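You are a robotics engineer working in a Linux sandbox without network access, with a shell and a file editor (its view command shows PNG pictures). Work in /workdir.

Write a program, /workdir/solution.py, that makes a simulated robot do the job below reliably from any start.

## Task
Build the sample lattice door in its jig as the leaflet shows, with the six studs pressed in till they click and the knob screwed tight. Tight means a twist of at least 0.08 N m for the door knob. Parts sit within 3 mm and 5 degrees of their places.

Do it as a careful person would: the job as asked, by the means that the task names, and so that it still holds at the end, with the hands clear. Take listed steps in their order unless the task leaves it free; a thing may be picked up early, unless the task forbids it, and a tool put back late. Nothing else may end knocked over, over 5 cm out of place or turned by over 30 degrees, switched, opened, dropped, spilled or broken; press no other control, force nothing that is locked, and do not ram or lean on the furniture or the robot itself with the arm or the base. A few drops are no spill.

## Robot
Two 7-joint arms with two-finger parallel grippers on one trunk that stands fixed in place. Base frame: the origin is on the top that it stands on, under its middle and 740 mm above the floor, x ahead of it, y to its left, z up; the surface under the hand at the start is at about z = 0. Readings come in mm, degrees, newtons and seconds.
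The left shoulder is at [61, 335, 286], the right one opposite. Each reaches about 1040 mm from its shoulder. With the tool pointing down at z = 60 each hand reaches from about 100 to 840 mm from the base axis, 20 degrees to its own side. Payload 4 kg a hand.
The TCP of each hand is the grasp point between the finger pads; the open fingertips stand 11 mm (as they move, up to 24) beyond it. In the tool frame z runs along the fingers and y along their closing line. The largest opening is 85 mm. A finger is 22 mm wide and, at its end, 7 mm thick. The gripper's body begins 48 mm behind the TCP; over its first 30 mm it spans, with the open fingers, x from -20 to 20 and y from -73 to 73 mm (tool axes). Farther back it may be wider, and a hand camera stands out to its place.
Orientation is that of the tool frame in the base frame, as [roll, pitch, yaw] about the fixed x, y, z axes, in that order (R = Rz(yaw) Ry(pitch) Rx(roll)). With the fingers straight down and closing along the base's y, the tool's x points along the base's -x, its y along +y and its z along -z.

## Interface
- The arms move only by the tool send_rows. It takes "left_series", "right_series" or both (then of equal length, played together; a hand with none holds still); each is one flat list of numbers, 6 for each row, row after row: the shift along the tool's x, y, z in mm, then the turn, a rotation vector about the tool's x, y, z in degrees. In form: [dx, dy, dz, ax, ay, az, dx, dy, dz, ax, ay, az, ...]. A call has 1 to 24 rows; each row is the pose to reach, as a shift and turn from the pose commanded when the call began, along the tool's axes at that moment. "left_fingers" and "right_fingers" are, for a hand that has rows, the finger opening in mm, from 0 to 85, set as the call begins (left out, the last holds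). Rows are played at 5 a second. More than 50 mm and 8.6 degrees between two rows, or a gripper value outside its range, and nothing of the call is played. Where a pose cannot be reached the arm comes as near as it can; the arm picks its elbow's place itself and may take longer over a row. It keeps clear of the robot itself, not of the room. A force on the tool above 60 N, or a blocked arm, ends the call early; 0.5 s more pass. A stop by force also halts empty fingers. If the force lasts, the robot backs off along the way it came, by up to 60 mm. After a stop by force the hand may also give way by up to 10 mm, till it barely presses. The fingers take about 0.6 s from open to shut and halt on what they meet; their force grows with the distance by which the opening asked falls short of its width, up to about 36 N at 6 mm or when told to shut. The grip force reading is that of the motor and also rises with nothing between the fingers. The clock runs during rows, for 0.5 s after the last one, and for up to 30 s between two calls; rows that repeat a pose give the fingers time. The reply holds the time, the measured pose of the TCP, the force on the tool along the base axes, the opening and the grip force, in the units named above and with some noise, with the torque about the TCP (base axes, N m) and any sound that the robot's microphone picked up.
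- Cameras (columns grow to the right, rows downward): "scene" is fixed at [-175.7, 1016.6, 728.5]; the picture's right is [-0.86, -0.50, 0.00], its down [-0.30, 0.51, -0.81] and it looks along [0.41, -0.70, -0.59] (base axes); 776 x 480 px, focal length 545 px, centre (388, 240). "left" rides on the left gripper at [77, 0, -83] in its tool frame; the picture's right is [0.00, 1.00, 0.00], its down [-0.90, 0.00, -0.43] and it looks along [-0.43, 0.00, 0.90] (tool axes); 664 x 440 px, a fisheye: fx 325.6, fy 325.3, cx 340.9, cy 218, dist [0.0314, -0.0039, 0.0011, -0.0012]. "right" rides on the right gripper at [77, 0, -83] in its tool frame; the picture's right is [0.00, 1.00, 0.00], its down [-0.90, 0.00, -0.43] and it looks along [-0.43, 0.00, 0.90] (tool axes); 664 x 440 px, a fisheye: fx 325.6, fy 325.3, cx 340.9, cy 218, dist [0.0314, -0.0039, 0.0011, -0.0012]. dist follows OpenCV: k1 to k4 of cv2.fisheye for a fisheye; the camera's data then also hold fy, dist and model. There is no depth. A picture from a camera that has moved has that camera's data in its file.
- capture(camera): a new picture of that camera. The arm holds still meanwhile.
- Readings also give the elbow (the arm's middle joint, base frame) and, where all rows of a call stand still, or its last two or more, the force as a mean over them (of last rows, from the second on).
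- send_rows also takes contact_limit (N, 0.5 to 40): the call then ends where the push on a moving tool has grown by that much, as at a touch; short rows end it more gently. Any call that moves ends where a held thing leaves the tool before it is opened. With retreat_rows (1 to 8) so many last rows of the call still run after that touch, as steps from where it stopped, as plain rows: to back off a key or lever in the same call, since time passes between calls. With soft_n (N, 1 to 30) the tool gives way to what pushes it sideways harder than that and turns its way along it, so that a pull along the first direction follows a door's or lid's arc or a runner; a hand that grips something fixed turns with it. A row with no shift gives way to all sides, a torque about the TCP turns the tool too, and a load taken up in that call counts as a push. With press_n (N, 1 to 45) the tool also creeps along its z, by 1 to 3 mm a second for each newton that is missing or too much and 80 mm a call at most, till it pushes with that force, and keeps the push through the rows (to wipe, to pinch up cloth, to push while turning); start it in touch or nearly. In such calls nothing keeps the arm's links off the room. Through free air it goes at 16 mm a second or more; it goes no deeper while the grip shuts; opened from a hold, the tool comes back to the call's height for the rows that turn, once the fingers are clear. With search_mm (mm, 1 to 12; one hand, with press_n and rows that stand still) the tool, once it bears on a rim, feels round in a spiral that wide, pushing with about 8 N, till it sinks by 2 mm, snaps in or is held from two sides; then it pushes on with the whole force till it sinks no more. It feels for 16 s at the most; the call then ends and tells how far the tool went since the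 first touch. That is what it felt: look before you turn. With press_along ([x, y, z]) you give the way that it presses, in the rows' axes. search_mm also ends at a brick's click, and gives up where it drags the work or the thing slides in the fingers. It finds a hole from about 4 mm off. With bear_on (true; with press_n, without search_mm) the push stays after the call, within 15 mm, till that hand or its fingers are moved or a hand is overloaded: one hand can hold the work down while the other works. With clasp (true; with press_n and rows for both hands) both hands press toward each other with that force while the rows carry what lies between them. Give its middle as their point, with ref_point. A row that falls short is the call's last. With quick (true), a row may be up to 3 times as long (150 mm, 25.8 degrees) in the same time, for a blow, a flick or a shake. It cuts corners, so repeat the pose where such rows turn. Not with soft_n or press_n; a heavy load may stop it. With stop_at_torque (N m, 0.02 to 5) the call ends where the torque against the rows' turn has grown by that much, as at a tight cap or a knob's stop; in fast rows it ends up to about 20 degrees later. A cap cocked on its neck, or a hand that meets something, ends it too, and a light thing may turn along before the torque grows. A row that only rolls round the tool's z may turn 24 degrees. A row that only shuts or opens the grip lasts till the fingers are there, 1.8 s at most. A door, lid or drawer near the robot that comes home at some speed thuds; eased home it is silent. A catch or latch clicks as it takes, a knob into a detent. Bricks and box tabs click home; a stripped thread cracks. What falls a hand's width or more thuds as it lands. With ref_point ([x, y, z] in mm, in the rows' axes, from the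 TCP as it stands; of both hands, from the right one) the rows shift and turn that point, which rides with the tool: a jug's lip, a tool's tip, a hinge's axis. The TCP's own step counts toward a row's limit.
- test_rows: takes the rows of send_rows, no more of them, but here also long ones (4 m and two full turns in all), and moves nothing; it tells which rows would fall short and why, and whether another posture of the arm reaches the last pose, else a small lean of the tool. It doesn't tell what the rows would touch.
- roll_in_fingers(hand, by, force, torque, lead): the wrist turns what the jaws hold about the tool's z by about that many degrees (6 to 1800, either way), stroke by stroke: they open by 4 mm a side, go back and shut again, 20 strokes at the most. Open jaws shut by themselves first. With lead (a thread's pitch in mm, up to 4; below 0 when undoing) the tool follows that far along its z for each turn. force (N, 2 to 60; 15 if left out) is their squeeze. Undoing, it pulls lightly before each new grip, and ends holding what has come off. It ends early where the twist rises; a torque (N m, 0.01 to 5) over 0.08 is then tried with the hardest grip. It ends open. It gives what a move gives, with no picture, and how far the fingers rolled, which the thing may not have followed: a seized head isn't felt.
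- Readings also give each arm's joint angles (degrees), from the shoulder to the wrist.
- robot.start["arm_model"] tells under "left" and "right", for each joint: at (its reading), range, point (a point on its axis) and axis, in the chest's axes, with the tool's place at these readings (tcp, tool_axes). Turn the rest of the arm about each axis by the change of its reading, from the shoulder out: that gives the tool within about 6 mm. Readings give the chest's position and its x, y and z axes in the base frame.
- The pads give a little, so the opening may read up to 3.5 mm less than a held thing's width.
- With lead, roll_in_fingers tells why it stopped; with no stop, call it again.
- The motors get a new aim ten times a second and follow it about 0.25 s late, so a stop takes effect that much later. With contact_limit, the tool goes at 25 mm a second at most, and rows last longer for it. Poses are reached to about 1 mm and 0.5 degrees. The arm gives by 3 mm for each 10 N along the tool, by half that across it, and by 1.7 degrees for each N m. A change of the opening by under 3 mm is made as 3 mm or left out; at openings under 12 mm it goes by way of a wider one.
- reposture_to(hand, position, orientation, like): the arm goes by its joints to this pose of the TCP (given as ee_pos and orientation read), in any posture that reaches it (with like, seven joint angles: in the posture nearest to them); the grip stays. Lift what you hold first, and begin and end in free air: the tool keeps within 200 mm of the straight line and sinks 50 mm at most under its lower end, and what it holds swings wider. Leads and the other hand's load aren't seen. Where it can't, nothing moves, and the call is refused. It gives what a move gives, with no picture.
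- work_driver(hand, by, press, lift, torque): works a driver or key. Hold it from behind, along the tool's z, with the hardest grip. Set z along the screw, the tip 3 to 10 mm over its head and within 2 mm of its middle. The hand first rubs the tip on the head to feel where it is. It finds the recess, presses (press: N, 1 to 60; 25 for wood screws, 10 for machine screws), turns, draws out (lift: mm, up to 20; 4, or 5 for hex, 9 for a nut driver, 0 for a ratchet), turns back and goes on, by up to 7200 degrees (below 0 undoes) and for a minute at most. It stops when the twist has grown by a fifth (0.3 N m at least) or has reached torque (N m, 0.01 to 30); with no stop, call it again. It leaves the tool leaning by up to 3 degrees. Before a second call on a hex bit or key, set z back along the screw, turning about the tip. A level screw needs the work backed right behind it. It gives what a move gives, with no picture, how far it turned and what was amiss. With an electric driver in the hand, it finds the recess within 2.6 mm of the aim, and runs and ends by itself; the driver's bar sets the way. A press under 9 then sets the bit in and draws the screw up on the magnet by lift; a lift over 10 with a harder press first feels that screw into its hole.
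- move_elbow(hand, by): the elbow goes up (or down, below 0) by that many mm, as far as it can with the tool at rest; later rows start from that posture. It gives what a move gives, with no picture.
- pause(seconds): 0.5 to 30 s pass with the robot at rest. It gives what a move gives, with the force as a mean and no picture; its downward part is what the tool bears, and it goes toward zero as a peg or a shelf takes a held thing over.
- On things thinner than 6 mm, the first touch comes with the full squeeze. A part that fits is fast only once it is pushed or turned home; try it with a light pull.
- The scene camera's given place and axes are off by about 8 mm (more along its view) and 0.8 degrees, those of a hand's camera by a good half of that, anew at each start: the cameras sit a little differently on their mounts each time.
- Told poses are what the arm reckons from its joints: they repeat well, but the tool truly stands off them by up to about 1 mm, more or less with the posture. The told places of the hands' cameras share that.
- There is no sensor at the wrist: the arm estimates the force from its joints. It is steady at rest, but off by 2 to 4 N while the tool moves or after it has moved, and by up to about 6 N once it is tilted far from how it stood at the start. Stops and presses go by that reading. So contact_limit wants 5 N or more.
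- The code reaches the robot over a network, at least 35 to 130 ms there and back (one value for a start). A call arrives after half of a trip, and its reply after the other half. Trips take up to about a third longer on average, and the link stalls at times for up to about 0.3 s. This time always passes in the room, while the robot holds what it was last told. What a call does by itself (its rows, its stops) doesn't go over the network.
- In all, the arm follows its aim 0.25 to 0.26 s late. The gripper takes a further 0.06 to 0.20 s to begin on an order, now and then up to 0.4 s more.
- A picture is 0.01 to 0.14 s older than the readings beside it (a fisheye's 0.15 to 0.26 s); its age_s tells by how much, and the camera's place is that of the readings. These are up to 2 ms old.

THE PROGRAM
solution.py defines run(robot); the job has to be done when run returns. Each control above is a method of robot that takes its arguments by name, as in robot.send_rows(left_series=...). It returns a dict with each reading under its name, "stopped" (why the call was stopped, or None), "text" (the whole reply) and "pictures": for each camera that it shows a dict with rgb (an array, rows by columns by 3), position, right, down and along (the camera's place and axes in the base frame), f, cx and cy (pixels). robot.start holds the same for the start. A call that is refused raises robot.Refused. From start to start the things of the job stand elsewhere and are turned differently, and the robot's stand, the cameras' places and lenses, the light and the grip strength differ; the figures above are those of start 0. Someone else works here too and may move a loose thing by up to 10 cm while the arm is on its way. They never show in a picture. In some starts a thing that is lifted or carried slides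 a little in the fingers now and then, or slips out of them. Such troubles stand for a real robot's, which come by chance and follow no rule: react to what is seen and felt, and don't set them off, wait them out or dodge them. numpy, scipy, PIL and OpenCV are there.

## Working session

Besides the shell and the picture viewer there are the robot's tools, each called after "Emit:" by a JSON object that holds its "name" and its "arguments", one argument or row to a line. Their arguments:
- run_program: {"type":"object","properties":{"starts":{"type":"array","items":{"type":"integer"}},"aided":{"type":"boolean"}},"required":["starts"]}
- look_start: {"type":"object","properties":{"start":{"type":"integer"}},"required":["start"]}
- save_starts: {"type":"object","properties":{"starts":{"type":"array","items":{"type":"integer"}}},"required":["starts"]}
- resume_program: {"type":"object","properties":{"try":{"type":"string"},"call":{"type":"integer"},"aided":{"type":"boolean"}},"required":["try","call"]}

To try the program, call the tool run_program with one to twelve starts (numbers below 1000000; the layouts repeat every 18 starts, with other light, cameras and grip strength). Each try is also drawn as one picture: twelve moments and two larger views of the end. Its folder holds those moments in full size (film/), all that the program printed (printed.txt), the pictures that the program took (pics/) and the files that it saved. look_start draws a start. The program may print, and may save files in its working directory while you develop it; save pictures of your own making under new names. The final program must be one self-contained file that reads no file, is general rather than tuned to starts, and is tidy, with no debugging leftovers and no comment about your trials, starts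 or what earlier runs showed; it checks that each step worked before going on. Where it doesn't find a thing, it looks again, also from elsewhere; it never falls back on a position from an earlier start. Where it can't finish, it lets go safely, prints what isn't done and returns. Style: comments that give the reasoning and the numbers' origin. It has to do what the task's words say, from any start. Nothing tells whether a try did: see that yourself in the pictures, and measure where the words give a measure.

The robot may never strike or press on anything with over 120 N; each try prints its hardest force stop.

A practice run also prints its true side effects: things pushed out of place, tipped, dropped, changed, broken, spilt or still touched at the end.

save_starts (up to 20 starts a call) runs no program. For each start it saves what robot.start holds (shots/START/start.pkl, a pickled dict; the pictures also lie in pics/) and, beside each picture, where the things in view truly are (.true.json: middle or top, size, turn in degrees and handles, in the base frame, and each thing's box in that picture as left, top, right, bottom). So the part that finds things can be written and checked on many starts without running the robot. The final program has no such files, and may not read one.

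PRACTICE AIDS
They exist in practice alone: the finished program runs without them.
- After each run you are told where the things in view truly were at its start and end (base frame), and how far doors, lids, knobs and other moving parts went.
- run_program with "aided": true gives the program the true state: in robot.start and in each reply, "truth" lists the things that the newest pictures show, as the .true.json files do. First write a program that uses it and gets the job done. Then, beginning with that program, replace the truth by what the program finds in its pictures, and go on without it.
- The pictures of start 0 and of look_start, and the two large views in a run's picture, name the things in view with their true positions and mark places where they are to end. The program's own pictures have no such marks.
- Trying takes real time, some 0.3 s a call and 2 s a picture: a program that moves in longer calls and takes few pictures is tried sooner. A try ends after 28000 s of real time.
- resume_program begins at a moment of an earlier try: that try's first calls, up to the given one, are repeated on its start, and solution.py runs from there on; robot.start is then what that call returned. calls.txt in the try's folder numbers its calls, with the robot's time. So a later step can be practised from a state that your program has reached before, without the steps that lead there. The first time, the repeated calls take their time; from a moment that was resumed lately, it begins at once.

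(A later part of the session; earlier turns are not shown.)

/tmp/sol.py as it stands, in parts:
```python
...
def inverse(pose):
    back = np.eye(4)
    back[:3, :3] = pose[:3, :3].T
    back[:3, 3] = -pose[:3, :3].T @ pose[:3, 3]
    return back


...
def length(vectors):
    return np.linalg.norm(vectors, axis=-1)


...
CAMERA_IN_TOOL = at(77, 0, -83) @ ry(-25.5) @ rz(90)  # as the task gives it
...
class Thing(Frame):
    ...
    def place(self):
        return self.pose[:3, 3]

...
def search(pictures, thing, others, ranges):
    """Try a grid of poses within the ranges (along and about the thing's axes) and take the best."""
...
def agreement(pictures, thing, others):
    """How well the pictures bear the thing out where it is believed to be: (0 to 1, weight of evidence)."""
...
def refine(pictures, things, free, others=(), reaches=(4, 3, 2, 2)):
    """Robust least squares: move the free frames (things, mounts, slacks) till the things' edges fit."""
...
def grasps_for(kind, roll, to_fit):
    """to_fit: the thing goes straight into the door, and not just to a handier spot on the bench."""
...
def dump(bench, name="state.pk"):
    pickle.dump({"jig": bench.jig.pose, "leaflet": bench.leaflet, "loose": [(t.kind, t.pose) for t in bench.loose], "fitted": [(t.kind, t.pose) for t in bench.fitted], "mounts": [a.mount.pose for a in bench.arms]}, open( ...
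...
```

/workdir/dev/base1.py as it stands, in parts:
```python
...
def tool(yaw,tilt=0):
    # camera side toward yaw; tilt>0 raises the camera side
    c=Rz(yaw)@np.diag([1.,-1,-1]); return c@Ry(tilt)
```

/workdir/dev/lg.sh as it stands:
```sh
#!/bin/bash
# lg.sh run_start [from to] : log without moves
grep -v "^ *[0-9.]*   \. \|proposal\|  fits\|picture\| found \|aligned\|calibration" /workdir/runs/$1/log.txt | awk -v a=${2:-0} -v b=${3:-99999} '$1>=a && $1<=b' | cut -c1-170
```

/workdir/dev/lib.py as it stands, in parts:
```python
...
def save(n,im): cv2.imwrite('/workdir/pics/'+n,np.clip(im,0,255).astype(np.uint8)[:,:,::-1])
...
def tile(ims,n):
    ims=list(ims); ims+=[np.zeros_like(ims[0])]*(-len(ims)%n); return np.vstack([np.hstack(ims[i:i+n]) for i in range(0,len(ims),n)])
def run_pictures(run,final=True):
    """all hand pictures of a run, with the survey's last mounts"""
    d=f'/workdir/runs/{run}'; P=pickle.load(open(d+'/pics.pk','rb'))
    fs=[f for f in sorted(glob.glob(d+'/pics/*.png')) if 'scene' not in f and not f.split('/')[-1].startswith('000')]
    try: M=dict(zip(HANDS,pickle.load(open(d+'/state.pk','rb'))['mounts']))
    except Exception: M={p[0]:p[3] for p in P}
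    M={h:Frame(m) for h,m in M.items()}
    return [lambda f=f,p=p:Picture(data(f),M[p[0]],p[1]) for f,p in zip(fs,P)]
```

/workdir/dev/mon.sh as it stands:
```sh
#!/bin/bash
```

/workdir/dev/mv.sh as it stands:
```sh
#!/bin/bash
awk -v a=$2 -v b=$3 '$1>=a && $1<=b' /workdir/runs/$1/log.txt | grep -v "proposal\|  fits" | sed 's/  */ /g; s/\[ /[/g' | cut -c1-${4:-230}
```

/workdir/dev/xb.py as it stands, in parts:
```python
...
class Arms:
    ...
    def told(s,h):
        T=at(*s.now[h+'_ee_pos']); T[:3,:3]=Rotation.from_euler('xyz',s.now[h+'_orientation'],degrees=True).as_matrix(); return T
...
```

```bash
cd /workdir && pkill -f mon.sh; for s in 0 1 2 7 4; do echo == $s; bash dev/lg.sh 018_start$s | grep -v "inspected\|gripped" | awk '/PLAN kick|PLAN head|PLAN lock rail/{exit} {print}' | cut -c1-130 | tail -n +3 | head -48; done
```

```text
== 0
  87.1 mounts [ 1.3 -3.5 -1.2  0.2 -0.2  0.2] [-0.5 -3.4  0.6  0.3 -0.  -0.1] [324.8 120.8   0. ]
  87.1 PLAN stud right detour [260.4 319.5   0. ] [-2.3  6.5 25.7] 38.37
 162.7 PLAN stud right detour [436.3 176.2   0.1] [11.5 -4.4 26.2] 39.17
 204.3 PLAN lock stile right seat [479.4 -61.2   0.2] [ 0.   0.  32.4] 0.0
 237.1 in hand [6.86, -0.3, 4.87, -0.07, -1.04, 0.23] 0.51 0.0
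 239.1 in hand [7.05, -0.25, 5.02, -0.05, -1.37, 0.22] 0.52 0.0
 241.5 lowered 9.62
 246.9 rubbed 9.62
 248.1 in hand [6.66, -0.39, 4.72, -0.08, -2.18, 0.21] 0.51 2.42
 249.5 in hand [6.31, -0.37, 4.44, -0.06, -1.98, 0.13] 0.53 0.0
 251.9 lowered 8.75
 257.2 rubbed 8.75
 258.4 in hand [6.61, -0.42, 4.69, -0.06, -2.38, 0.19] 0.52 0.0
 259.6 in hand [7.16, -0.42, 4.56, -0.06, -4.45, 0.38] 0.55 0.0
 260.9 in hand [7.48, -0.31, 5.23, -0.04, -4.1, 0.11] 0.52 0.0
 263.3 lowered 9.11
 268.6 rubbed 9.01
 269.8 in hand [7.68, -0.4, 4.81, -0.07, -6.22, 0.3] 0.53 0.0
 271.0 in hand [-1.59, -0.57, -5.91, 0.19, -0.83, 0.19] 0.56 0.0
 272.3 in hand [6.67, -0.56, 3.85, -0.03, -7.24, 0.18] 0.54 0.0
 274.7 lowered 6.31
 280.1 rubbed 3.81
 281.2 MISHAP the lock stile does not go into its place
 303.7 PLAN lock stile right seat [254.6 122.   12.6] [-0.  -0.  32.4] 0.0
 344.5 in hand [4.38, 0.59, -3.75, -0.12, -2.41, 0.36] 0.55 9.33
 346.3 in hand [2.43, 0.76, -0.65, -0.2, -1.95, 0.11] 0.63 0.0
 347.6 in hand [3.56, 0.6, -1.91, -0.13, -2.69, 0.23] 0.59 0.0
 350.8 lowered -0.36
 354.1 misfit lock stile [-2.3, -0.92, 0.95, 0.34, 0.75, 0.06] 4.13 0.64
 359.4 touched 0.26 0
 365.9 touched 4.16 0
 371.2 rubbed 3.66
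 380.1 touched 0.46 0
 387.5 touched 3.96 0
 392.9 rubbed 3.76
 398.0 MISHAP the lock stile does not sit in its place
 426.5 PLAN lock stile right seat [253.8 124.7  15. ] [-15.   -0.   32.4] 5.0
 438.4 in hand [4.27, 0.68, -2.09, -0.22, -2.41, 0.01] 0.59 0.0
 440.2 in hand [3.76, 0.67, -1.61, -0.22, -2.13, -0.06] 0.63 0.0
 441.5 in hand [3.88, 0.67, -1.71, -0.21, -2.2, -0.04] 0.61 0.0
 444.5 lowered 1.88
 449.8 rubbed -0.02
 453.6 misfit lock stile [-2.92, -1.53, 3.12, 0.43, 0.13, 0.18] 5.16 0.65
 460.8 touched 0.46 0
 467.1 touched 3.96 0
 472.4 rubbed 3.66
 481.1 touched 0.26 0
 487.4 touched 4.16 0
== 1
  91.7 mounts [ 2.6  0.4  0.5 -0.3  0.1 -0.3] [-1.1 -1.  -1.9 -0.1 -0.1 -0.2] [325.  321.    0.1]
  91.7 PLAN stud left detour [444.7 249.6   0.2] [-4.5  0.  28.5] 10.0
 165.8 PLAN stud left detour [366.8 520.1   0. ] [ 0.4  8.5 25.7] 54.96
 194.7 MISHAP the fingers did not close on the stud as they should
 197.1 PLAN stud left detour [365. 519.   0.] [ 0.4  8.8 26.5] 55.24
 209.1 gone stud [365. 519.   0.]
 209.1 PLAN stud left detour [356.5 527.5   0. ] [16.   3.  27.9] 28.26
 244.4 PLAN hinge stile left seat [479.6 518.9   0.2] [-4.2 -0.  33.9] 5.0
 257.9 in hand [1.59, 0.7, -1.55, -0.31, -0.46, 0.04] 0.7 0.0
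 259.6 in hand [2.55, 0.53, -2.16, -0.24, -0.61, 0.17] 0.65 0.0
 262.8 lowered -0.34
 266.4 misfit hinge stile [-2.15, -0.04, 1.11, -0.15, 0.74, 0.03] 3.97 0.76
 272.2 touched 0.38 0
 278.6 touched 3.78 0
 283.9 rubbed 3.98
 292.6 touched 0.48 0
 299.1 touched 3.98 0
 304.5 rubbed 3.88
 318.5 MISHAP the hinge stile does not sit in its place
 344.4 PLAN hinge stile left seat [396.3 321.8  15.3] [ 4.2 -0.  33.9] 5.0
 369.4 in hand [0.96, 0.9, -0.15, -0.25, 0.18, 0.05] 0.67 0.0
 371.0 in hand [0.88, 0.85, -0.09, -0.28, 0.29, 0.03] 0.69 0.0
 374.1 lowered -1.39
 377.6 misfit hinge stile [-0.17, 0.31, -0.32, 0.2, -0.26, -0.07] 1.25 0.76
 377.6 PLAN lock stile left seat [488.9 146.4  -0.1] [77.9 -0.  34.5] 37.67
 394.4 in hand [-4.16, 0.43, -6.92, -0.18, 3.51, -0.58] 0.46 0.0
 396.1 in hand [-5.31, 0.43, -7.26, -0.15, 1.92, -0.35] 0.47 0.0
 397.5 in hand [-5.21, 0.27, -7.16, 0.02, 1.94, -0.25] 0.43 0.0
 400.8 lowered -1.28
 404.1 misfit lock stile [3.24, -0.22, -1.58, 0.18, -0.63, 0.34] 5.0 0.51
 422.7 touched 3.88 0
 428.1 rubbed 3.58
 435.9 touched 0.33 12
 444.6 touched 3.98 0
 450.0 rubbed 3.88
 458.8 touched 0.33 12
 464.1 MISHAP the lock stile does not sit in its place
 464.1 PLAN lock stile right seat [254.3 317.9  15.9] [-0.  -0.  32.4] 0.0
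 503.0 in hand [1.54, 0.66, 1.22, -0.25, 0.7, 0.1] 0.68 0.0
 504.8 in hand [1.06, 0.67, 1.69, -0.23, 0.87, 0.08] 0.64 0.0
 506.1 in hand [1.15, 0.68, 1.71, -0.23, 0.67, 0.08] 0.62 0.0
 509.3 lowered 1.57
 514.6 rubbed -0.23
 518.7 misfit lock stile [-0.38, -0.67, -0.61, -0.15, -0.52, -0.01] 2.37 0.66
 526.1 touched -1.02 0
 533.4 touched -0.87 12
== 2
 119.4 mounts [-2.  -6.4  2.5 -0.2 -0.1  0. ] [ 1.8 -1.3 -7.7  0.  -0.1 -0.2] [325.1 220.4  -0. ]
 119.4 PLAN stud left detour [444.1 391.4   0.1] [ 4.  -0.  26.3] 0.0
 193.1 PLAN hinge stile left seat [484.2 412.   -0.2] [ 0.   0.  32.4] 0.0
 206.5 in hand [3.37, -0.26, 4.29, -0.06, -2.05, 0.42] 0.53 0.0
 208.3 in hand [-5.32, -0.34, -5.98, 0.1, 3.04, 0.38] 0.49 0.01
 209.7 in hand [-3.34, -0.48, -4.2, 0.07, 2.37, 0.23] 0.49 0.0
 212.8 lowered -1.46
 216.3 misfit hinge stile [2.22, -0.08, 1.34, -0.2, -0.81, -0.43] 4.57 0.62
 221.4 touched 3.41 0
 226.8 rubbed 3.11
 235.9 touched -0.19 0
 242.2 touched 3.31 0
 247.6 rubbed 3.21
 256.6 touched -0.39 0
 261.5 MISHAP the hinge stile does not sit in its place
 288.7 PLAN hinge stile left seat [395.  217.2  14.5] [ 4.2  0.  33.9] 5.0
 305.3 in hand [7.94, -0.09, 4.01, -0.06, -0.76, 0.18] 0.52 0.0
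 307.3 in hand [-0.64, -0.57, -2.21, 0.17, 2.09, 0.09] 0.5 0.0
 308.7 in hand [3.58, -0.42, -1.95, 0.11, 2.41, -0.01] 0.38 0.0
 311.9 lowered -0.5
 316.4 misfit hinge stile [0.23, 0.8, -0.65, -0.29, 0.31, -0.04] 1.84 0.59
 321.9 touched -1.39 0
 328.6 touched -1.39 0
 330.0 PLAN lock stile left seat [483.4 -18.8  -0.5] [ 4.2  0.  33.9] 5.0
 346.9 in hand [4.15, -0.4, 2.87, 0.05, -0.54, 0.07] 0.49 0.0
 349.1 in hand [4.34, -0.35, 3.1, -0.01, -0.65, 0.1] 0.54 0.0
 350.4 in hand [4.62, -0.3, 3.37, 0.05, -0.89, 0.16] 0.52 0.0
 353.0 lowered 6.13
 358.4 rubbed 6.03
 359.5 in hand [-5.52, -0.36, 3.14, 0.07, -1.45, 0.22] 0.4 2.46
 361.2 in hand [3.32, -0.73, 1.46, 0.11, -1.41, 0.01] 0.58 0.0
 362.4 in hand [4.17, -0.48, 2.38, 0.11, -1.83, 0.03] 0.57 0.0
 365.0 lowered 5.83
 370.4 rubbed 5.03
 371.5 in hand [-4.33, -0.38, 3.33, 0.04, -1.05, -0.18] 0.42 2.81
 372.9 in hand [7.89, -0.11, 4.47, -0.08, -2.07, -0.15] 0.53 0.0
 374.2 in hand [7.51, -0.18, 4.23, -0.01, -2.24, -0.1] 0.53 0.0
 376.7 lowered 7.47
 382.0 rubbed 2.97
 383.2 in hand [4.31, -0.53, 2.65, 0.09, -1.96, -0.07] 0.55 0.0
 384.5 in hand [4.78, -0.41, 3.18, 0.04, -2.11, -0.05] 0.56 0.0
 386.9 lowered 6.87
 392.4 rubbed 4.77
 393.5 MISHAP the lock stile does not go into its place
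 407.6 PLAN lock stile left seat [253.6 225.7  14.8] [ 8.3  0.  34.7] 10.0
 446.1 in hand [-2.03, -0.74, -0.92, 0.24, 1.96, 0.24] 0.53 5.71
 448.0 in hand [4.37, -0.29, 2.85, 0.13, -0.1, 0.06] 0.55 0.0
 449.2 in hand [3.11, -0.4, 2.27, 0.13, -1.37, 0.37] 0.48 3.09
== 7
  95.4 mounts [-1.5 -1.4  2.7 -0.2  0.5  0.2] [ 3.4  0.4  0.2  0.2 -0.1 -0.3] [325.  120.7  -0.1]
  95.4 PLAN stud right detour [285.3 325.2   0.2] [ 6.5  1.6 26.2] 35.41
 164.3 PLAN lock stile right seat [ 476.7 -103.8    0. ] [-0.  -0.  32.4] 0.0
 183.7 in hand [-1.93, 0.31, 6.71, 0.02, -0.37, 0.0] 0.41 0.0
 185.8 in hand [2.6, 0.9, -1.39, -0.41, -1.24, 0.2] 0.65 0.0
 187.1 in hand [2.71, 0.44, -4.07, -0.22, 0.39, -0.1] 0.51 13.57
 190.5 lowered -0.82
 194.0 misfit lock stile [-2.15, -0.09, 0.35, 0.2, 0.61, 0.08] 3.11 0.66
 199.4 touched 0.63 0
 205.8 touched 4.43 0
 211.2 rubbed 3.93
 220.7 touched 0.63 0
 227.4 touched 4.23 0
 232.7 rubbed 4.23
 237.9 MISHAP the lock stile does not sit in its place
 266.0 PLAN lock stile right seat [254.7 125.2  15.8] [ 0.   0.  32.4] 0.0
 272.1 gone stud [125.  120.6   0. ]
 284.3 in hand [-4.64, -0.22, -4.26, 0.09, 0.28, 0.13] 0.55 0.0
 285.9 in hand [1.25, -0.61, 3.72, 0.18, -4.05, 0.22] 0.53 0.0
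 287.3 in hand [-4.99, -0.22, -4.86, 0.14, -0.28, 0.09] 0.52 0.0
 290.3 lowered -2.18
 293.6 misfit lock stile [3.92, -0.7, 1.36, 0.14, -0.7, 0.17] 5.21 0.59
 298.7 touched 4.43 0
 304.1 rubbed 4.33
 312.7 touched 0.53 0
 319.2 touched 4.43 0
 324.6 rubbed 4.23
 333.4 touched 0.73 0
 347.1 MISHAP the lock stile does not sit in its place
 347.1 PLAN lock stile right seat [254.6 116.   15.7] [-15.    0.   32.4] 5.0
 393.7 in hand [-4.4, -0.03, -4.99, -0.02, 1.38, 0.24] 0.51 2.63
 395.6 in hand [2.03, -0.72, 5.04, 0.17, -4.06, 0.16] 0.52 0.0
 397.0 in hand [-5.16, 0.13, -5.81, 0.06, 0.41, 0.21] 0.47 0.05
 400.2 lowered -1.93
 403.5 misfit lock stile [4.33, -0.93, 0.57, 0.24, -0.86, 0.02] 5.43 0.65
 408.6 touched 4.03 0
 413.9 rubbed 4.33
 422.5 touched 0.63 0
 429.1 touched 4.23 0
 434.4 rubbed 4.23
 443.2 touched 0.83 0
 476.0 MISHAP the lock stile does not sit in its place
 476.0 PLAN lock stile right seat [254.5 116.9  16.6] [-4.2  0.  33.9] 5.0
 540.8 in hand [1.14, -0.96, 1.02, 0.14, -0.77, 0.29] 0.62 0.0
 542.5 in hand [1.08, -0.89, 0.89, 0.14, -0.76, 0.26] 0.63 0.0
 545.5 lowered -0.94
 549.5 misfit lock stile [-0.45, -0.68, -1.08, 0.23, 0.23, -0.01] 2.03 0.64
 555.8 touched -0.67 0
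== 4
  88.3 mounts [-3.1 -3.7  1.1 -0.2  0.   0.4] [ -0.5  -0.7 -12.1   0.7  -0.4   0.1] [325.5  19.6  -0.2]
  88.3 PLAN stud right detour [445.7 161.7  -0.1] [ 4.6  0.3 26.2] 26.76
 165.7 PLAN lock stile right seat [ 466.7 -201.1   -0.5] [-0.  -0.  32.4] 0.0
 181.8 in hand [-1.25, -0.59, 0.19, 0.11, -0.03, 0.1] 0.63 0.0
 183.6 in hand [-1.38, -0.57, 0.28, 0.15, 0.13, 0.08] 0.63 0.0
 186.7 lowered -0.27
 190.8 misfit lock stile [0.39, -0.4, -0.86, -0.26, -0.01, 0.09] 1.21 0.68
 190.8 PLAN hinge stile right seat [487.2 209.1  -0.1] [-0.  -0.  32.4] 25.0
 205.1 in hand [-1.51, -0.24, 2.97, 0.01, 0.44, -0.11] 0.51 0.0
 207.3 in hand [-0.1, 0.27, -2.53, -0.15, 0.17, 0.03] 0.49 0.0
 208.9 in hand [-0.41, 0.31, -2.72, -0.19, 0.79, 0.01] 0.47 0.0
 212.2 lowered -0.99
 215.8 misfit hinge stile [-2.11, -0.72, 6.68, -0.28, 1.79, -0.0] 12.25 0.62
 221.3 touched 2.34 0
 226.7 rubbed 2.14
 235.3 touched 2.24 0
 240.7 rubbed 1.64
 249.2 touched 2.14 0
 254.6 rubbed 1.94
 263.2 touched 2.34 0
 268.6 rubbed 1.84
 274.1 MISHAP the hinge stile does not sit in its place
 301.4 PLAN hinge stile right seat [392.   18.5  15.3] [-0.  -0.  32.4] 0.0
 303.6 gone stud [165.4 139.4   0. ]
 316.0 in hand [-3.12, -0.18, 4.25, -0.12, 3.54, -0.15] 0.49 0.78
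 318.0 in hand [-0.82, -0.52, -0.22, 0.14, 1.12, 0.07] 0.59 0.0
 319.5 in hand [-1.03, -0.54, -0.01, 0.12, 1.23, 0.03] 0.62 0.0
 322.6 lowered -0.77
 326.3 misfit hinge stile [-0.08, 0.64, -1.02, -0.36, -0.36, -0.26] 2.65 0.69
 331.8 touched -0.76 0
 338.7 touched -0.66 0
```

```bash
cd /workdir && cat dev/t31.py; bash dev/mv.sh 018_start0 204 242 200; cat src/h_planning.py | sed -n 1,135p
```

```text
from lib import *
def stud_pics(run):
    """(picture number, time, lean, attempt index) of in-hand stud pictures"""
    out=[]; kind=None
    for l in open(f'../runs/{run}/log.txt'):
        w=l.split()
        if len(w)>3 and w[1]=='PLAN': kind=w[2]; lean=float(w[-1]); k=0
        if len(w)>2 and w[1]=='picture': n=int(w[2])
        if len(w)>2 and w[1]=='in' and kind=='stud': out.append((n,float(w[0]),lean,k)); k+=1
    return out
if __name__=='__main__':
  ims=[]
  for run in ('016_start15','016_start6'):
    P=run_pictures(run); L=stud_pics(run)
    for i,(n,t,lean,k) in enumerate(L):
        if k==0 or i+1==len(L) or L[i+1][3]==0:
            p=P[n-1](); u=p.project(np.array([0,0,17.]),CAMERA_IN_TOOL@p.mount.pose).astype(int); im=cv2.resize(p.rgb[u[1]-48:u[1]+48,u[0]-26:u[0]+26],None,fx=2.3,fy=2.3,interpolation=cv2.INTER_CUBIC)
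            cv2.putText(im,'%d L%d k%d'%(t,lean,k),(2,12),0,.42,(255,255,255)); ims.append(im)
  save('p.png',tile(ims,10))
 204.3 . r [168.1 72.1 81.4] d [0.1 -0.1 0.2] 0.1 F [0.7 -1.3 0.6] w 50.4 {'right_f': 50.0} [32 68 -85 109 71 78 110] 
 204.3 PLAN lock stile right seat [479.4 -61.2 0.2] [0. 0. 32.4] 0.0
 210.7 . r [349.1 31.3 85.2] d [0.6 0.5 0.4] 0.1 F [2.2 -2. 0.3] w 50.4 {'right_f': 50.0} [19 50 -55 100 48 57 -32] 
 215.5 . r [479.6 -60.4 88.2] d [0.4 0.8 0.5] 0.1 F [0.7 0.5 -0.4] w 50.4 {'right_f': 50.0} [21 41 -19 93 17 48 -134] 
 215.5 picture 19 right
 215.5 inspected lock stile [-0.7 -0.7 -0.4 -0.5 0.1 0.1] 0.63 10.55
 218.1 . r [479.5 -60.5 88.2] d [0.8 0.1 0.5] 0.4 F [0.7 0.5 -0.4] w 50.4 {'right_f': 50.0} [21 41 -19 93 17 48 -134] 
 219.3 . r [479.3 -60.1 54.2] d [0.6 0.5 -0.1] 0.2 F [0.4 -1.5 0.8] w 40.3 {'right_f': 40.0} [22 44 -18 94 17 44 -134] 
 221.1 . r [478.9 -60.4 32.2] d [0.2 0.2 -0.1] 0.2 F [1.6 -1.5 0.5] w 40.3 {'contact': 7} [22 47 -16 95 18 41 -134] 
 222.2 . r [478.9 -60.4 32.4] d [0.2 0.2 0.1] 0.1 F [1.3 -2. 0.6] w 27.9 {'right_f': 0.0} [22 46 -16 95 18 41 -134] 
 222.2 picture 20 right
 222.2 gripped 0.66
 224.0 . r [478.6 -60.3 87.6] d [-0.1 0.3 -0.1] 0.2 F [1. -2.5 -0.7] w 27.9 [21 41 -19 93 17 49 -133] 
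 229.6 . r [333.8 -31.1 87.3] d [0.6 0.3 -0.2] 0.2 F [0.9 -1. -0.5] w 27.9 [10 47 -59 111 51 54 -26] 
 234.9 . r [228.3 34.4 87.7] d [0.5 0.3 0.3] 0.3 F [1.2 -1.4 -0.3] w 27.9 [21 69 -88 111 71 81 125] 
 237.1 . r [253.9 120.6 87.1] d [0.1 -0.1 -0.3] 0.2 F [0.2 -1.9 -1.6] w 27.9 [29 73 -87 93 73 86 149] 
 237.1 picture 21 right
 237.1 aligned [1.23, -0.05, -0.19, 0.21, 0.03, 0.16]
 237.1 in hand [6.86, -0.3, 4.87, -0.07, -1.04, 0.23] 0.51 0.0
 239.1 . r [254.1 127.4 49.6] d [-0.5 0.2 0.5] 0.2 F [0.3 -0.5 -0.9] w 27.9 [29 77 -84 95 78 82 148] 
 239.1 picture 22 right
 239.1 aligned [1.48, -0.82, -0.12, 0.11, -0.04, 0.11]
 239.1 in hand [7.05, -0.25, 5.02, -0.05, -1.37, 0.22] 0.52 0.0
 240.4 . r [254.2 127.4 49.5] d [-0.6 -0.1 0.7] 0.4 F [-1.8 -2.5 2.8] w 27.9 [29 77 -84 95 78 82 148] 
 241.5 . r [254.1 127.3 49.6] d [-0.7 -0.2 11.8] 0.3 F [-1. -0.5 1.3] w 27.9 {'contact': 6} [29 76 -84 95 78 82 147] ["stopped in row 3 (right hand): the force on the tool changed by as much as was as
 241.5 lowered 9.62


# ---------------------------------------------------------------------------
# Choosing an arm, a grasp and a way
# ---------------------------------------------------------------------------

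CARRY = 55.0  # a carried thing's underside: the pressed studs' heads are the highest things, at 44 mm

# Per kind: its width where it is taken, the fingertips' height above its underside, and the places along it
# where the pads bear on plain wood.  The tips keep above the jig's fences (stiles), the ledges (rails) and
# the frame (panels).
HOLDS = {"hinge stile": (28, 8, (0, 25, -15, 45, 65)), "lock stile": (28, 8, (0, 25, -15, 45, 65, -85)),
         "kick rail": (28, 12, (0, 20, -20, 38, -38, 65, -65)), "lock rail": (28, 12, (0, 20, -20, 38, -38, 65, -65)),
         "head rail": (28, 12, (0, 20, -20, 38, -38, 65, -65)),
         "muntin": (16, 3, (0, 14, -14, 28, -28, 42, -42)), "panel": (29.6, 10, (0, 18, -18)),
         "long bar": (10, 2.5, (0, 21, -21, 43, -43, 66, -66, 86, -86)),
         "short bar": (10, 2.5, (0, 41, -41, 58, -58)), "knob": (24, 15, (0,))}


class Grasp:
    """The tool's pose in a thing's frame, with the lower corner of the fingertips at the given height.

    With a roll the hand comes down leaning sideways (`taking`); the closing pads then square the thing up.
    """

    def __init__(self, width, tips, x=0.0, y=0.0, turn=0.0, pitch=0.0, cost=0.0, roll=0.0):
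        self.width, self.cost = width, cost + abs(pitch) / 2 + 2.5 * abs(roll)
        tip = flat(x, y, turn, tips + 11 * abs(math.sin(math.radians(pitch))))
        self.pose, self.taking = (tip @ rx(lean) @ DOWN @ ry(pitch) @ at(z=-fingertip(width)) for lean in (0, roll))

    def covers(self, along, within=9):
        """Whether this point of a lying stud's axis comes to lie between the pads, that near to their middle."""
        x, _, z = apply(inverse(self.taking), (along, 0, 7))
        return abs(x) < within and z < fingertip(self.width) - 1.5


def stud_grasp(way, shift, turn, pitch=0.0, roll=0.0, higher=0.0):
    """A lying stud held by its "head", "shank" or "ends", that far off the pads' middle; None if that can't hold."""
    skew = abs((turn + 45) % 90 - 45)
    # The head is so nearly a ball that it may be taken well askew.
    width, middle, cost = {"head": (13.6 + skew / 16, 4, 0), "shank": (5.6, -14, 50), "ends": (27, -2.1, 30)}[way]
    x, y, _ = apply(flat(middle, 0, turn), (shift, 0, 0))
    tips = 1.3 + higher + (width / 2 + 10) * abs(math.sin(math.radians(roll)))
    grasp = Grasp(width, tips, x, y, turn, pitch, cost + skew + abs(shift) + 8 * higher, roll)
    holds = {"head": grasp.covers(4), "shank": grasp.covers(-7), "ends": grasp.covers(11) and grasp.covers(-15, 12.5)}[way]
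    clear = hand_solids(round(width + 6)).along(grasp.taking).gap(solids(SHAPES["stud"].boxes)) > 0.8
    return grasp if holds and clear else None


@functools.lru_cache(None)
def odd_stud_grasps():
    """Many more holds, spread at random, for a stud that lies close to a wall or at the end of the reach."""
    random, grasps = np.random.default_rng(0), []
    for count in range(3000):
        skew, pitch, roll, shift = random.uniform(-1, 1, 4) * (1, 50, 10, 1) * (1, *random.integers(0, 2, 2), 1)
        turn = 180 * random.integers(2)
        grasps.append(stud_grasp("head", 12 * shift, turn + 44 * skew, pitch, roll))
        if count % 2:
            grasps += [stud_grasp("ends", 10 * shift, turn + 90 + 28 * skew, pitch / 2),
                       stud_grasp("shank", 2 * shift, turn + 8 * skew, pitch / 4)]
        if count % 6 == 0:  # for one in a groove beside the jig's pads, which are 4 mm high
            grasps += [stud_grasp("ends", 10 * shift, turn + 90 + 20 * skew, higher=4),
                       stud_grasp("head", 10 * shift, turn + 44 * skew, higher=4)]
    return [grasp for grasp in grasps if grasp]


@functools.lru_cache(None)
def grasps_for(kind, roll, to_fit):
    """to_fit: the thing goes straight into the door, and not just to a handier spot on the bench."""
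    # A lying stud or knob is taken leaning toward its head, so that the camera is on top once it hangs
    # upright.  The pads cover the head's straight part and leave 8 mm or more of the shank free.
    if kind == "stud" and to_fit:
        return [Grasp(13.6, 1.3, x, pitch=-lean, cost=lean / 2) for x, lean in ((5.4, 18), (2.0, 30), (-0.3, 45))]
    if kind == "knob" and roll and to_fit:
        return [Grasp(24, 4, x, pitch=-lean, cost=lean / 2) for x, lean in ((6, 18), (4, 30), (2, 45))]
    if kind == "stud":
        return list(filter(None, (stud_grasp("head", shift, turn, pitch) for shift in (0, -6, 6, -10, 10)
                                  for turn in (0, 180) for pitch in (0, 20, -20, 40, -40, 55, -55))))
    width, tips, places = HOLDS[kind]
    if roll:
        _, width, height = np.ptp(bounds(shape_of(kind, roll)), axis=0)
        width, tips, places = (24, 4, (5,)) if kind == "knob" else (min(width, 20 + 8 * (roll == 180)), height / 4, places)
    turns = range(0, 360, 30) if kind == "knob" and not roll else (0, 180)
    leans = [(pitch, 0) for pitch in (0, 10, -10, 20, -20, 32, -32, 45, -45)] + [(0, 10), (0, -10)] * (width > 25)
    grasps = [Grasp(width, tips, x, 0, turn, pitch, abs(x) / 3, lean) for x in places for turn in turns for pitch, lean in leans]
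    if kind == "panel" and not to_fit:
        grasps += [Grasp(63.6, 8, 0, 0, turn + 90, pitch, 10, lean) for turn in turns for pitch, lean in leans]
    return grasps


class Plan:
    def __init__(self, arm, thing, grasp, opening, goal):
        self.arm, self.thing, self.grasp, self.opening, self.goal = arm, thing, grasp, opening, goal
        self.pick, self.place = thing.pose @ grasp.taking, goal @ grasp.pose
        self.over_pick = raised(self.pick, CARRY - thing.corners[:, 2].min())
        self.over_place = raised(self.place, CARRY - thing.moved(goal).corners[:, 2].min())
        self.as_picked = self.in_hand = inverse(grasp.pose)
        self.carried = hand_solids(grasp.width) + solids(thing.shape.boxes, self.in_hand, 2)
        self.wide = max(50, opening)  # the fingers open wide for a look between them
        self.approach = self.seat = None


class Planner(Bench):
    def __init__(self, robot):
        super().__init__(robot)
        self.setbacks = collections.Counter()  # how often an arm has failed with a grasp
        self.ways = {}  # the approaches that have been worked out since anything last moved

    def strain(self, arm, pose, opening, obstacles, least):
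        """What it costs to come down to this pose: more near a thing or a joint's limit; None if it can't be done."""
        ease = min(arm.ease(pose), arm.ease(raised(pose, 50)))
        if ease < 2.5:
            return None
        hand = hand_solids(opening).along([pose, raised(pose, 25), raised(pose, 55)])
        gap = hand.gap(obstacles, 4)
        if gap < least or hand.gap(BENCH, 2) < 0.5:
            return None
        return 4 * (4 - gap) + max(0, 12 - ease)

    def options(self, thing, goals, grasps):
        """The plans whose two ends are in reach and clear, the easiest first."""
        things = solids_of(other for other in self.things if other is not thing)
        options = []
        for arm in self.arms:
            obstacles = arm.fixtures + arm.column + things
            for grasp in grasps:
                pick = thing.pose @ grasp.taking
                # 6 mm on either side of the thing, or 3 mm where its neighbours leave no more.
                for spare in (12, 6):
                    picking = self.strain(arm, pick, grasp.width + spare, obstacles, 1)
                    if picking is not None:
                        break
                else:
                    continue
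                way = step_between(arm.pose, pick)
```

```bash
cd /workdir/dev && cat > t40.py <<'EOF'
from lib import *
ims=[]
for run,ns in (('018_start0',(20,21,22)),('018_start2',None),('018_start7',None)):
    P=run_pictures(run)
    if ns is None:
        ns=[]; 
        for l in open(f'../runs/{run}/log.txt'):
            w=l.split()
            if len(w)>2 and w[1]=='picture': n=int(w[2])
            if len(w)>2 and w[1] in('gripped','in'): ns.append(n)
            if len(ns)==3 and 1: break
    print(run,ns)
    for n in ns: ims.append(P[n-1]().rgb)
save('p.png',tile(ims,3))
EOF
python3 t40.py
```

```text
018_start0 (20, 21, 22)
018_start2 [19, 20, 21]
018_start7 [19, 20, 21]
```

View /workdir/pics/p.png

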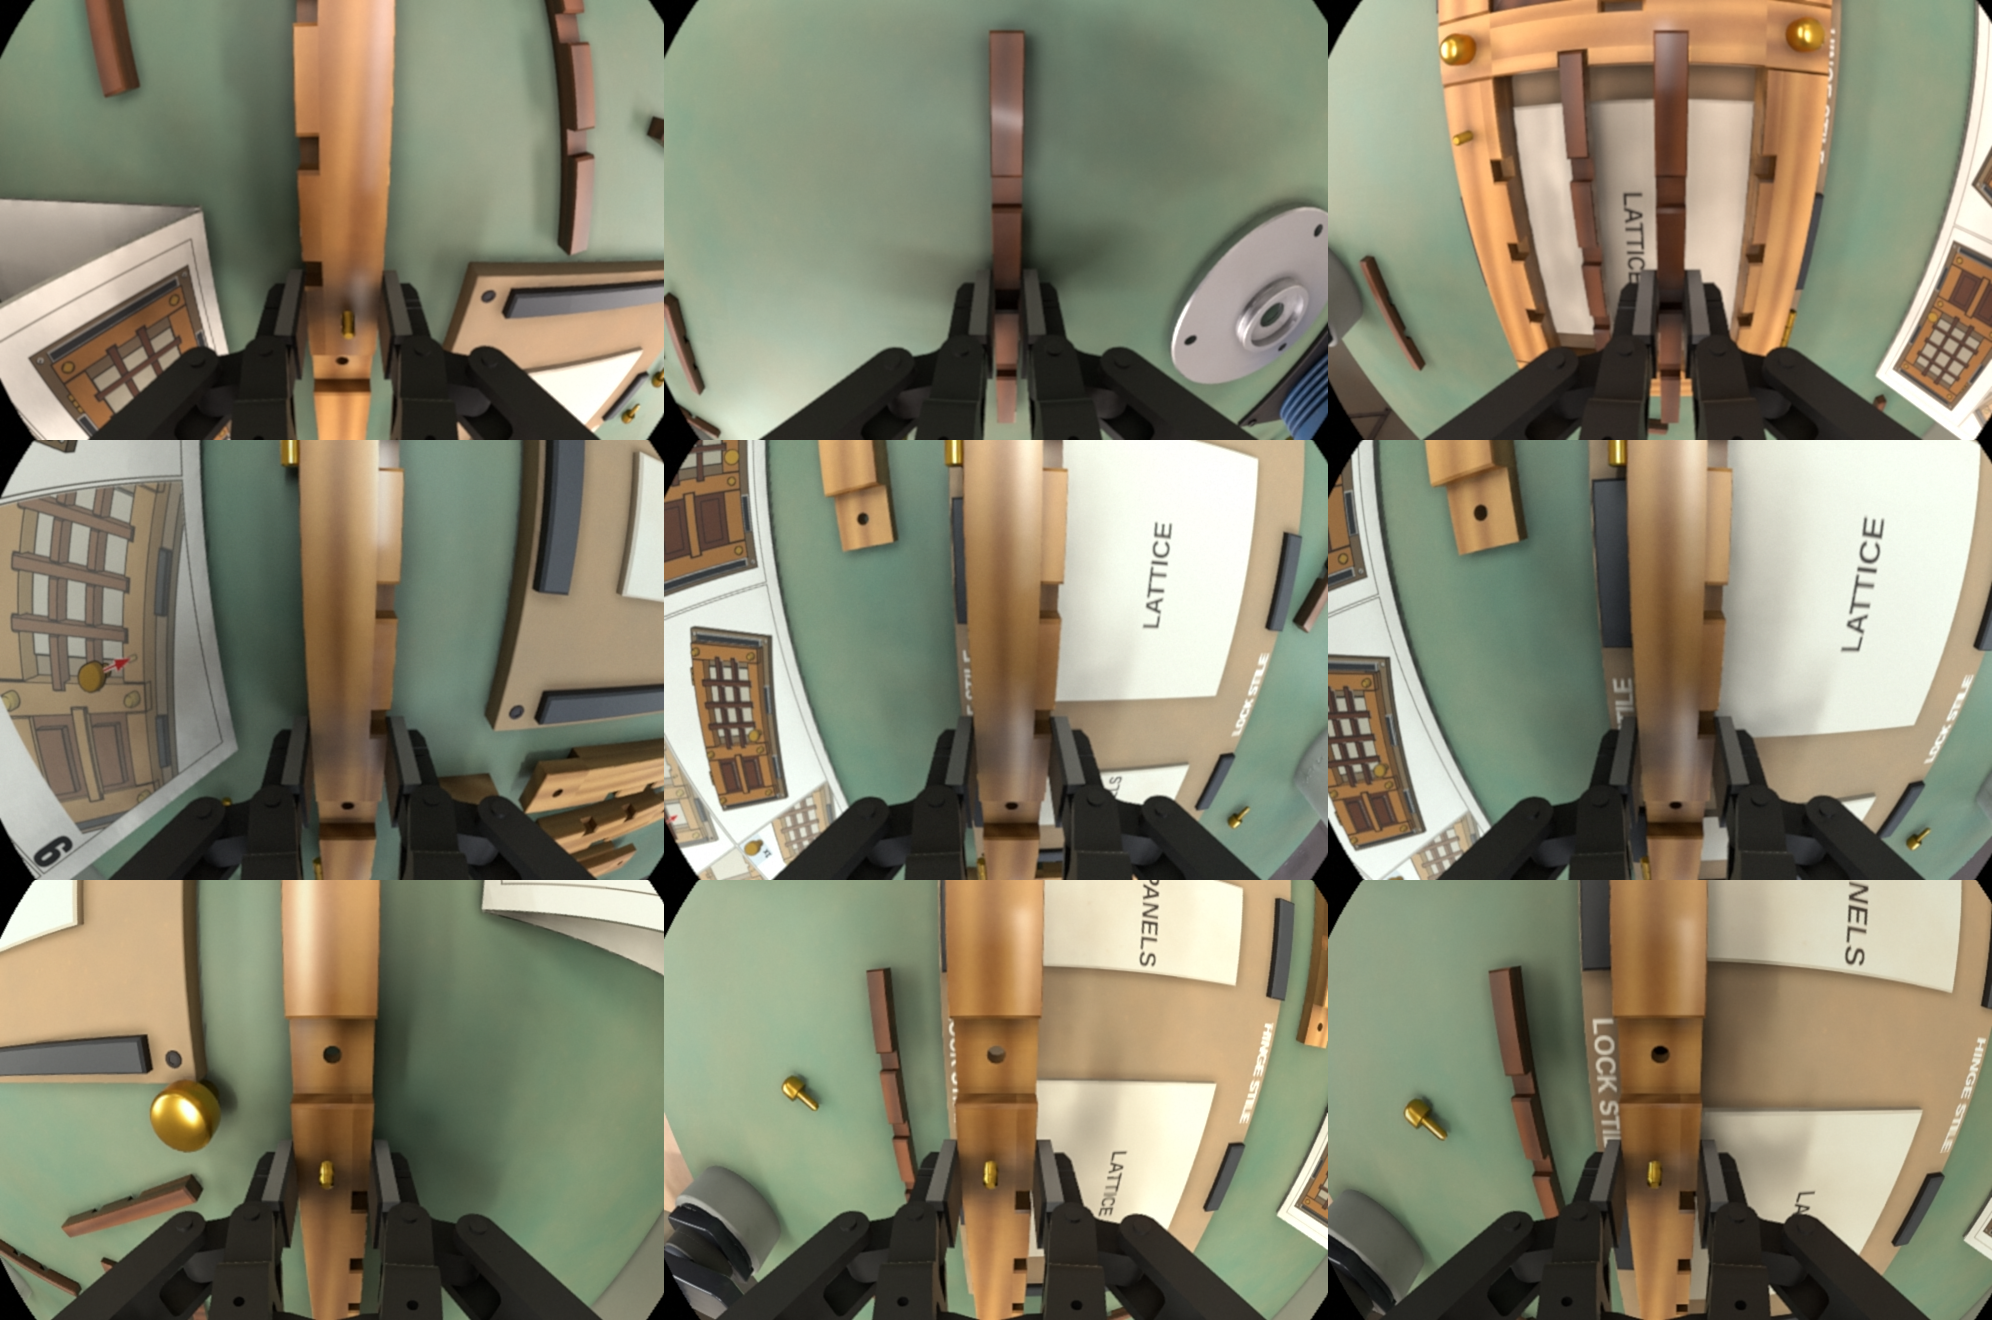

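```bash
cd /workdir && sed -i "s|sorted(glob.glob(d+'/pics/\*.png'))|sorted(glob.glob(d+'/pics/*.png'),key=lambda f:int(f.split('/')[-1].split('_')[0]))|" dev/lib.py && for s in 0 17; do echo == $s; bash dev/lg.sh 018_start$s | awk '/PLAN muntin/{p=1} /PLAN panel/{p=0} p' | cut -c1-130 | head -20; done; for s in 0 1 9; do echo == $s; bash dev/lg.sh 018_start$s | awk '/PLAN long bar/{p=1} /PLAN short/{p=0} p' | cut -c1-130 | head -42; done
```

```text
== 0
1573.8 PLAN muntin left seat [163.7 597.7   0.1] [-8.5 -0.  30.2] 10.0
1587.1 inspected muntin [ 1.6  0.1 -0.2 -0.1  0.  -0.7] 0.71 inf
1594.4 gripped 0.59
1600.6 in hand [3.99, 0.06, -5.5, -0.02, 0.09, -0.02] 0.69 0.0
1602.4 in hand [4.03, 0.04, -5.59, -0.02, 0.11, -0.06] 0.62 0.0
1606.1 lowered 1.9
1611.5 rubbed 1.8
1612.9 in hand [4.55, 0.14, -6.58, -0.04, 3.64, 0.07] 0.64 0.0
1614.4 in hand [3.13, 0.22, -5.75, -0.05, 4.09, 0.01] 0.67 0.0
1616.5 in hand [4.55, 0.21, -6.2, -0.05, 4.22, 0.04] 0.64 0.0
1620.4 lowered 1.97
1625.8 rubbed 1.57
1627.2 in hand [6.76, -0.11, -6.54, 0.01, 5.73, 0.14] 0.55 0.0
1628.6 in hand [3.76, 0.04, -4.14, -0.03, 6.06, -0.12] 0.52 0.0
1630.1 in hand [4.32, 0.03, -4.01, -0.04, 5.43, -0.1] 0.5 3.23
1633.6 lowered 4.32
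1639.0 rubbed 3.52
1640.4 in hand [-1.07, 0.09, 3.36, -0.01, -6.43, -0.09] 0.54 0.0
1642.2 in hand [2.96, 0.12, -5.57, -0.04, 4.69, -0.03] 0.53 0.0
1644.0 in hand [4.26, 0.15, -5.44, -0.04, 3.45, 0.09] 0.68 0.0
== 17
 849.6 PLAN muntin left seat [225.5 319.5  -0. ] [13.2  0.  30. ] 16.0
 854.4 inspected muntin [ 0.3 -0.4  0.   0.  -0.   0.2] 0.7 inf
 860.9 gripped 0.56
 866.9 in hand [0.07, -0.11, 1.37, 0.03, -0.36, 0.17] 0.76 0.0
 868.7 in hand [-0.1, -0.07, 1.24, 0.02, -0.26, 0.08] 0.79 0.0
 872.2 lowered 5.36
 877.6 rubbed 4.76
 879.0 in hand [1.1, -0.03, 0.96, 0.0, -6.42, -0.03] 0.73 0.0
 880.5 in hand [5.53, 0.0, 0.91, 0.01, -4.55, 0.02] 0.63 0.0
 882.4 in hand [0.61, -0.05, 0.72, 0.01, -6.37, -0.04] 0.78 0.0
 885.5 lowered 8.59
 890.9 rubbed 2.29
 892.3 in hand [6.85, 0.13, -0.63, -0.01, -5.03, 0.09] 0.51 1.76
 893.9 in hand [5.7, -0.17, -2.86, 0.04, -2.7, 0.08] 0.54 0.0
 895.4 in hand [9.24, 0.01, -1.11, 0.0, -3.41, 0.11] 0.53 0.0
 899.3 lowered 0.97
 902.7 misfit muntin [-1.1, 0.42, 1.87, -0.02, -0.99, 0.67] 3.19 0.59
== 0
1776.3 PLAN long bar left seat [ 404.3 -169.2    0.5] [ 0.   0.  27.4] 0.0
1781.0 inspected long bar [ 0.  -0.8 -0.6 -0.  -0.  -0.3] 0.68 inf
1790.0 gripped 0.66
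1794.8 in hand [0.75, -0.63, -1.15, 0.11, 0.91, -0.13] 0.73 0.0
1796.7 in hand [0.72, -0.63, -1.19, 0.14, 0.94, -0.16] 0.73 0.0
1800.4 lowered 3.04
1805.8 rubbed -1.76
1809.5 misfit long bar [0.56, -0.48, -1.18, -0.02, 0.48, -0.12] 2.17 0.77
1809.5 PLAN long bar right seat [ 430.2 -355.9    0.7] [ 0.   0.  27.4] 0.0
1822.7 inspected long bar [-1.   1.5 -0.8  0.   0.  -0. ] 0.63 inf
1830.0 gripped 0.61
1836.3 in hand [-1.11, -0.85, 6.26, 0.12, -3.82, 0.21] 0.5 0.0
1838.7 in hand [-7.13, -0.88, -7.86, 0.21, 4.3, 0.39] 0.47 0.0
1840.8 in hand [-5.39, -0.97, -5.64, 0.21, 2.35, 0.33] 0.59 0.0
1844.9 lowered -2.2
1848.8 misfit long bar [-1.21, 0.7, 0.5, 0.04, -2.06, -0.05] 4.24 0.52
== 1
1334.7 PLAN long bar left seat [378.3 -14.8   0.2] [ 4.3  0.  29. ] 5.0
1341.1 inspected long bar [ 1.5 -1.5 -0.2 -0.  -0.  -0. ] 0.62 inf
1350.2 gripped 0.58
1355.4 in hand [-5.9, -0.5, -5.3, 0.15, 1.58, -0.05] 0.54 0.0
1357.2 in hand [-6.02, -0.63, -5.31, 0.17, 1.85, 0.05] 0.58 0.0
1361.1 lowered -1.49
1364.6 misfit long bar [1.78, -0.01, -1.14, 0.08, 0.43, 0.12] 2.64 0.69
1364.6 PLAN long bar left seat [ 536.3 -113.2    0.2] [-0.  -0.  27.4] 0.0
1369.5 inspected long bar [ 0.2  1.8 -0.3  0.   0.  -0.1] 0.6 inf
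1376.4 gripped 0.62
1384.7 in hand [5.66, 0.59, -6.49, -0.15, -0.42, -0.01] 0.5 0.0
1387.0 in hand [2.35, 0.67, -5.01, -0.17, -2.2, 0.07] 0.56 0.0
1388.6 in hand [2.33, 0.71, -4.36, -0.16, -2.15, 0.06] 0.55 0.0
1392.8 lowered -0.17
1396.0 misfit long bar [-0.71, 0.21, 2.07, -0.21, 2.0, -0.07] 5.39 0.62
1401.7 touched 1.08 0
1407.4 touched 7.38 0
1412.7 rubbed 7.28
1420.8 touched 1.08 0
1426.5 touched 7.28 0
1431.8 rubbed 7.18
1436.9 MISHAP the long bar does not sit in its place
1458.8 PLAN long bar left seat [344.5 260.4  28.1] [-8.5 -0.  29.7] 10.0
1461.7 inspected long bar [ 0.7  0.6 -2.1  1.5  1.1 -0.2] 0.65 inf
1470.7 gripped 0.61
1473.5 in hand [2.62, 0.55, -5.95, -0.14, -5.0, -0.04] 0.43 3.18
1475.7 in hand [12.66, 0.26, -7.85, -0.1, -5.29, 0.01] 0.5 7.84
1478.1 in hand [6.98, 0.52, -4.9, -0.13, -5.86, 0.01] 0.44 2.93
1482.5 lowered -2.56
1485.7 misfit long bar [0.12, 0.01, 0.5, -0.1, 1.32, -0.02] 2.67 0.54
== 9
 914.0 PLAN long bar right seat [ 372.9 -196.1   -0.1] [ 4.3  0.  29. ] 5.0
 918.8 inspected long bar [-0.5 -0.3 -0.   0.   0.   0.1] 0.63 inf
 926.2 gripped 0.57
 931.8 in hand [-5.25, 0.39, -4.39, -0.09, 1.69, -0.08] 0.55 0.0
 933.6 in hand [-5.56, 0.38, -4.56, -0.09, 1.67, -0.09] 0.53 0.0
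 937.4 lowered 0.8
 940.8 misfit long bar [-1.77, -0.1, 2.32, 0.0, -2.48, 0.09] 6.75 0.54
 945.7 touched 6.9 0
 951.1 rubbed 7.1
 959.6 touched -3.4 0
 965.3 touched 6.8 0
 970.7 rubbed 6.6
 979.2 touched -3.5 0
 984.3 MISHAP the long bar does not sit in its place
1000.6 PLAN long bar right seat [255.1 121.5  25.7] [ 0.   0.  27.4] 0.0
1003.7 inspected long bar [-1.5 -0.1 -3.1 -0.2  1.2  0.1] 0.74 inf
1009.9 gripped 0.71
1012.7 in hand [1.15, 0.73, -0.02, -0.13, -0.14, -0.07] 0.71 0.0
1014.5 in hand [1.15, 0.71, -0.0, -0.12, -0.17, -0.03] 0.68 0.0
1017.9 lowered 5.19
1023.2 rubbed -2.41
1027.7 misfit long bar [0.02, 0.09, -2.25, -0.08, 0.7, -0.05] 3.4 0.73
1027.7 PLAN long bar right seat [ 312.2 -185.5   -0.1] [-4.3 -0.  29. ] 5.0
1031.7 inspected long bar [-0.   0.2  0.   0.   0.  -0.2] 0.62 inf
1040.1 gripped 0.57
1045.2 in hand [6.62, -0.27, -7.07, 0.05, -2.14, -0.07] 0.52 0.0
1047.0 in hand [7.3, -0.23, -7.71, 0.04, -2.39, -0.1] 0.5 0.0
1049.0 in hand [6.56, -0.27, -6.96, 0.05, -2.09, -0.06] 0.49 0.0
1053.2 lowered -1.97
1056.5 misfit long bar [-2.33, -0.12, -2.42, -0.07, 0.28, -0.13] 3.71 0.61
```

```bash
cd /workdir/dev && cat > t41.py <<'EOF'
"""dataset of wooden picks: (run, kind, grip picture, as_picked, [(picture, time, after contact, old fit)])"""
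from lib import *
import re
out=[]
for run in sorted(glob.glob('../runs/018_start*'))+glob.glob('../runs/017_start*'):
    run=run.split('/')[-1]; P=run_pictures(run); cur=None
    for l in open(f'../runs/{run}/log.txt'):
        w=l.split()
        if len(w)<3: continue
        if w[1]=='PLAN':
            m=re.match(r'.*PLAN (.*) (left|right) (seat|detour) \[(.*?)\]',l); kind=m[1]; place=np.array(m[4].split(),float); cur=None
        if w[1]=='inspected': kind=re.match(r'.*inspected (.*?) \[',l)[1]
        if w[1]=='picture': n=int(w[2])
        if w[1]=='gripped':
            p=P[n-1](); tool=p.told@inverse(CAMERA_IN_TOOL); c=[]
            for g in grasps_for(kind,0,True):
                pose=tool@inverse(g.pose); tilt=math.degrees(math.acos(min(1,pose[2,2])))
                c.append((length(pose[:2,3]-place[:2])+3*tilt+abs(pose[2,3]-place[2]),g,pose))
            c.sort(key=lambda e:e[0]); best=[]
            for cost,g,pose in c[:4]:
                if cost<c[0][0]+3:
                    t=Thing(kind,pose,(3,1,1,1,1,1)); search([p],t,(),(4,1.5,1,0,0,1)); refine([p],[t],[t],(),(3,2)); best.append((agreement([p],t,())[1],cost,g))
            _,cost,g=max(best,key=lambda e:e[0])
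            cur=dict(run=run,kind=kind,n=n,picked=inverse(g.pose),pics=[],cost=cost,z=place[2],t=float(w[0])); out.append(cur); contact=0
        if w[1]=='lowered': contact+=1 if cur else 0
        if w[1]=='in' and cur: cur['pics'].append((n,float(w[0]),contact,l[l.index('['):].strip()))
pickle.dump(out,open('/tmp/held.pk','wb')); print(len(out),sum(len(c['pics']) for c in out), sum(c['cost']>6 for c in out))
EOF
time python3 t41.py
```

```text
254 1239 20
real	1m3.865s
user	0m54.423s
sys	0m2.456s
```

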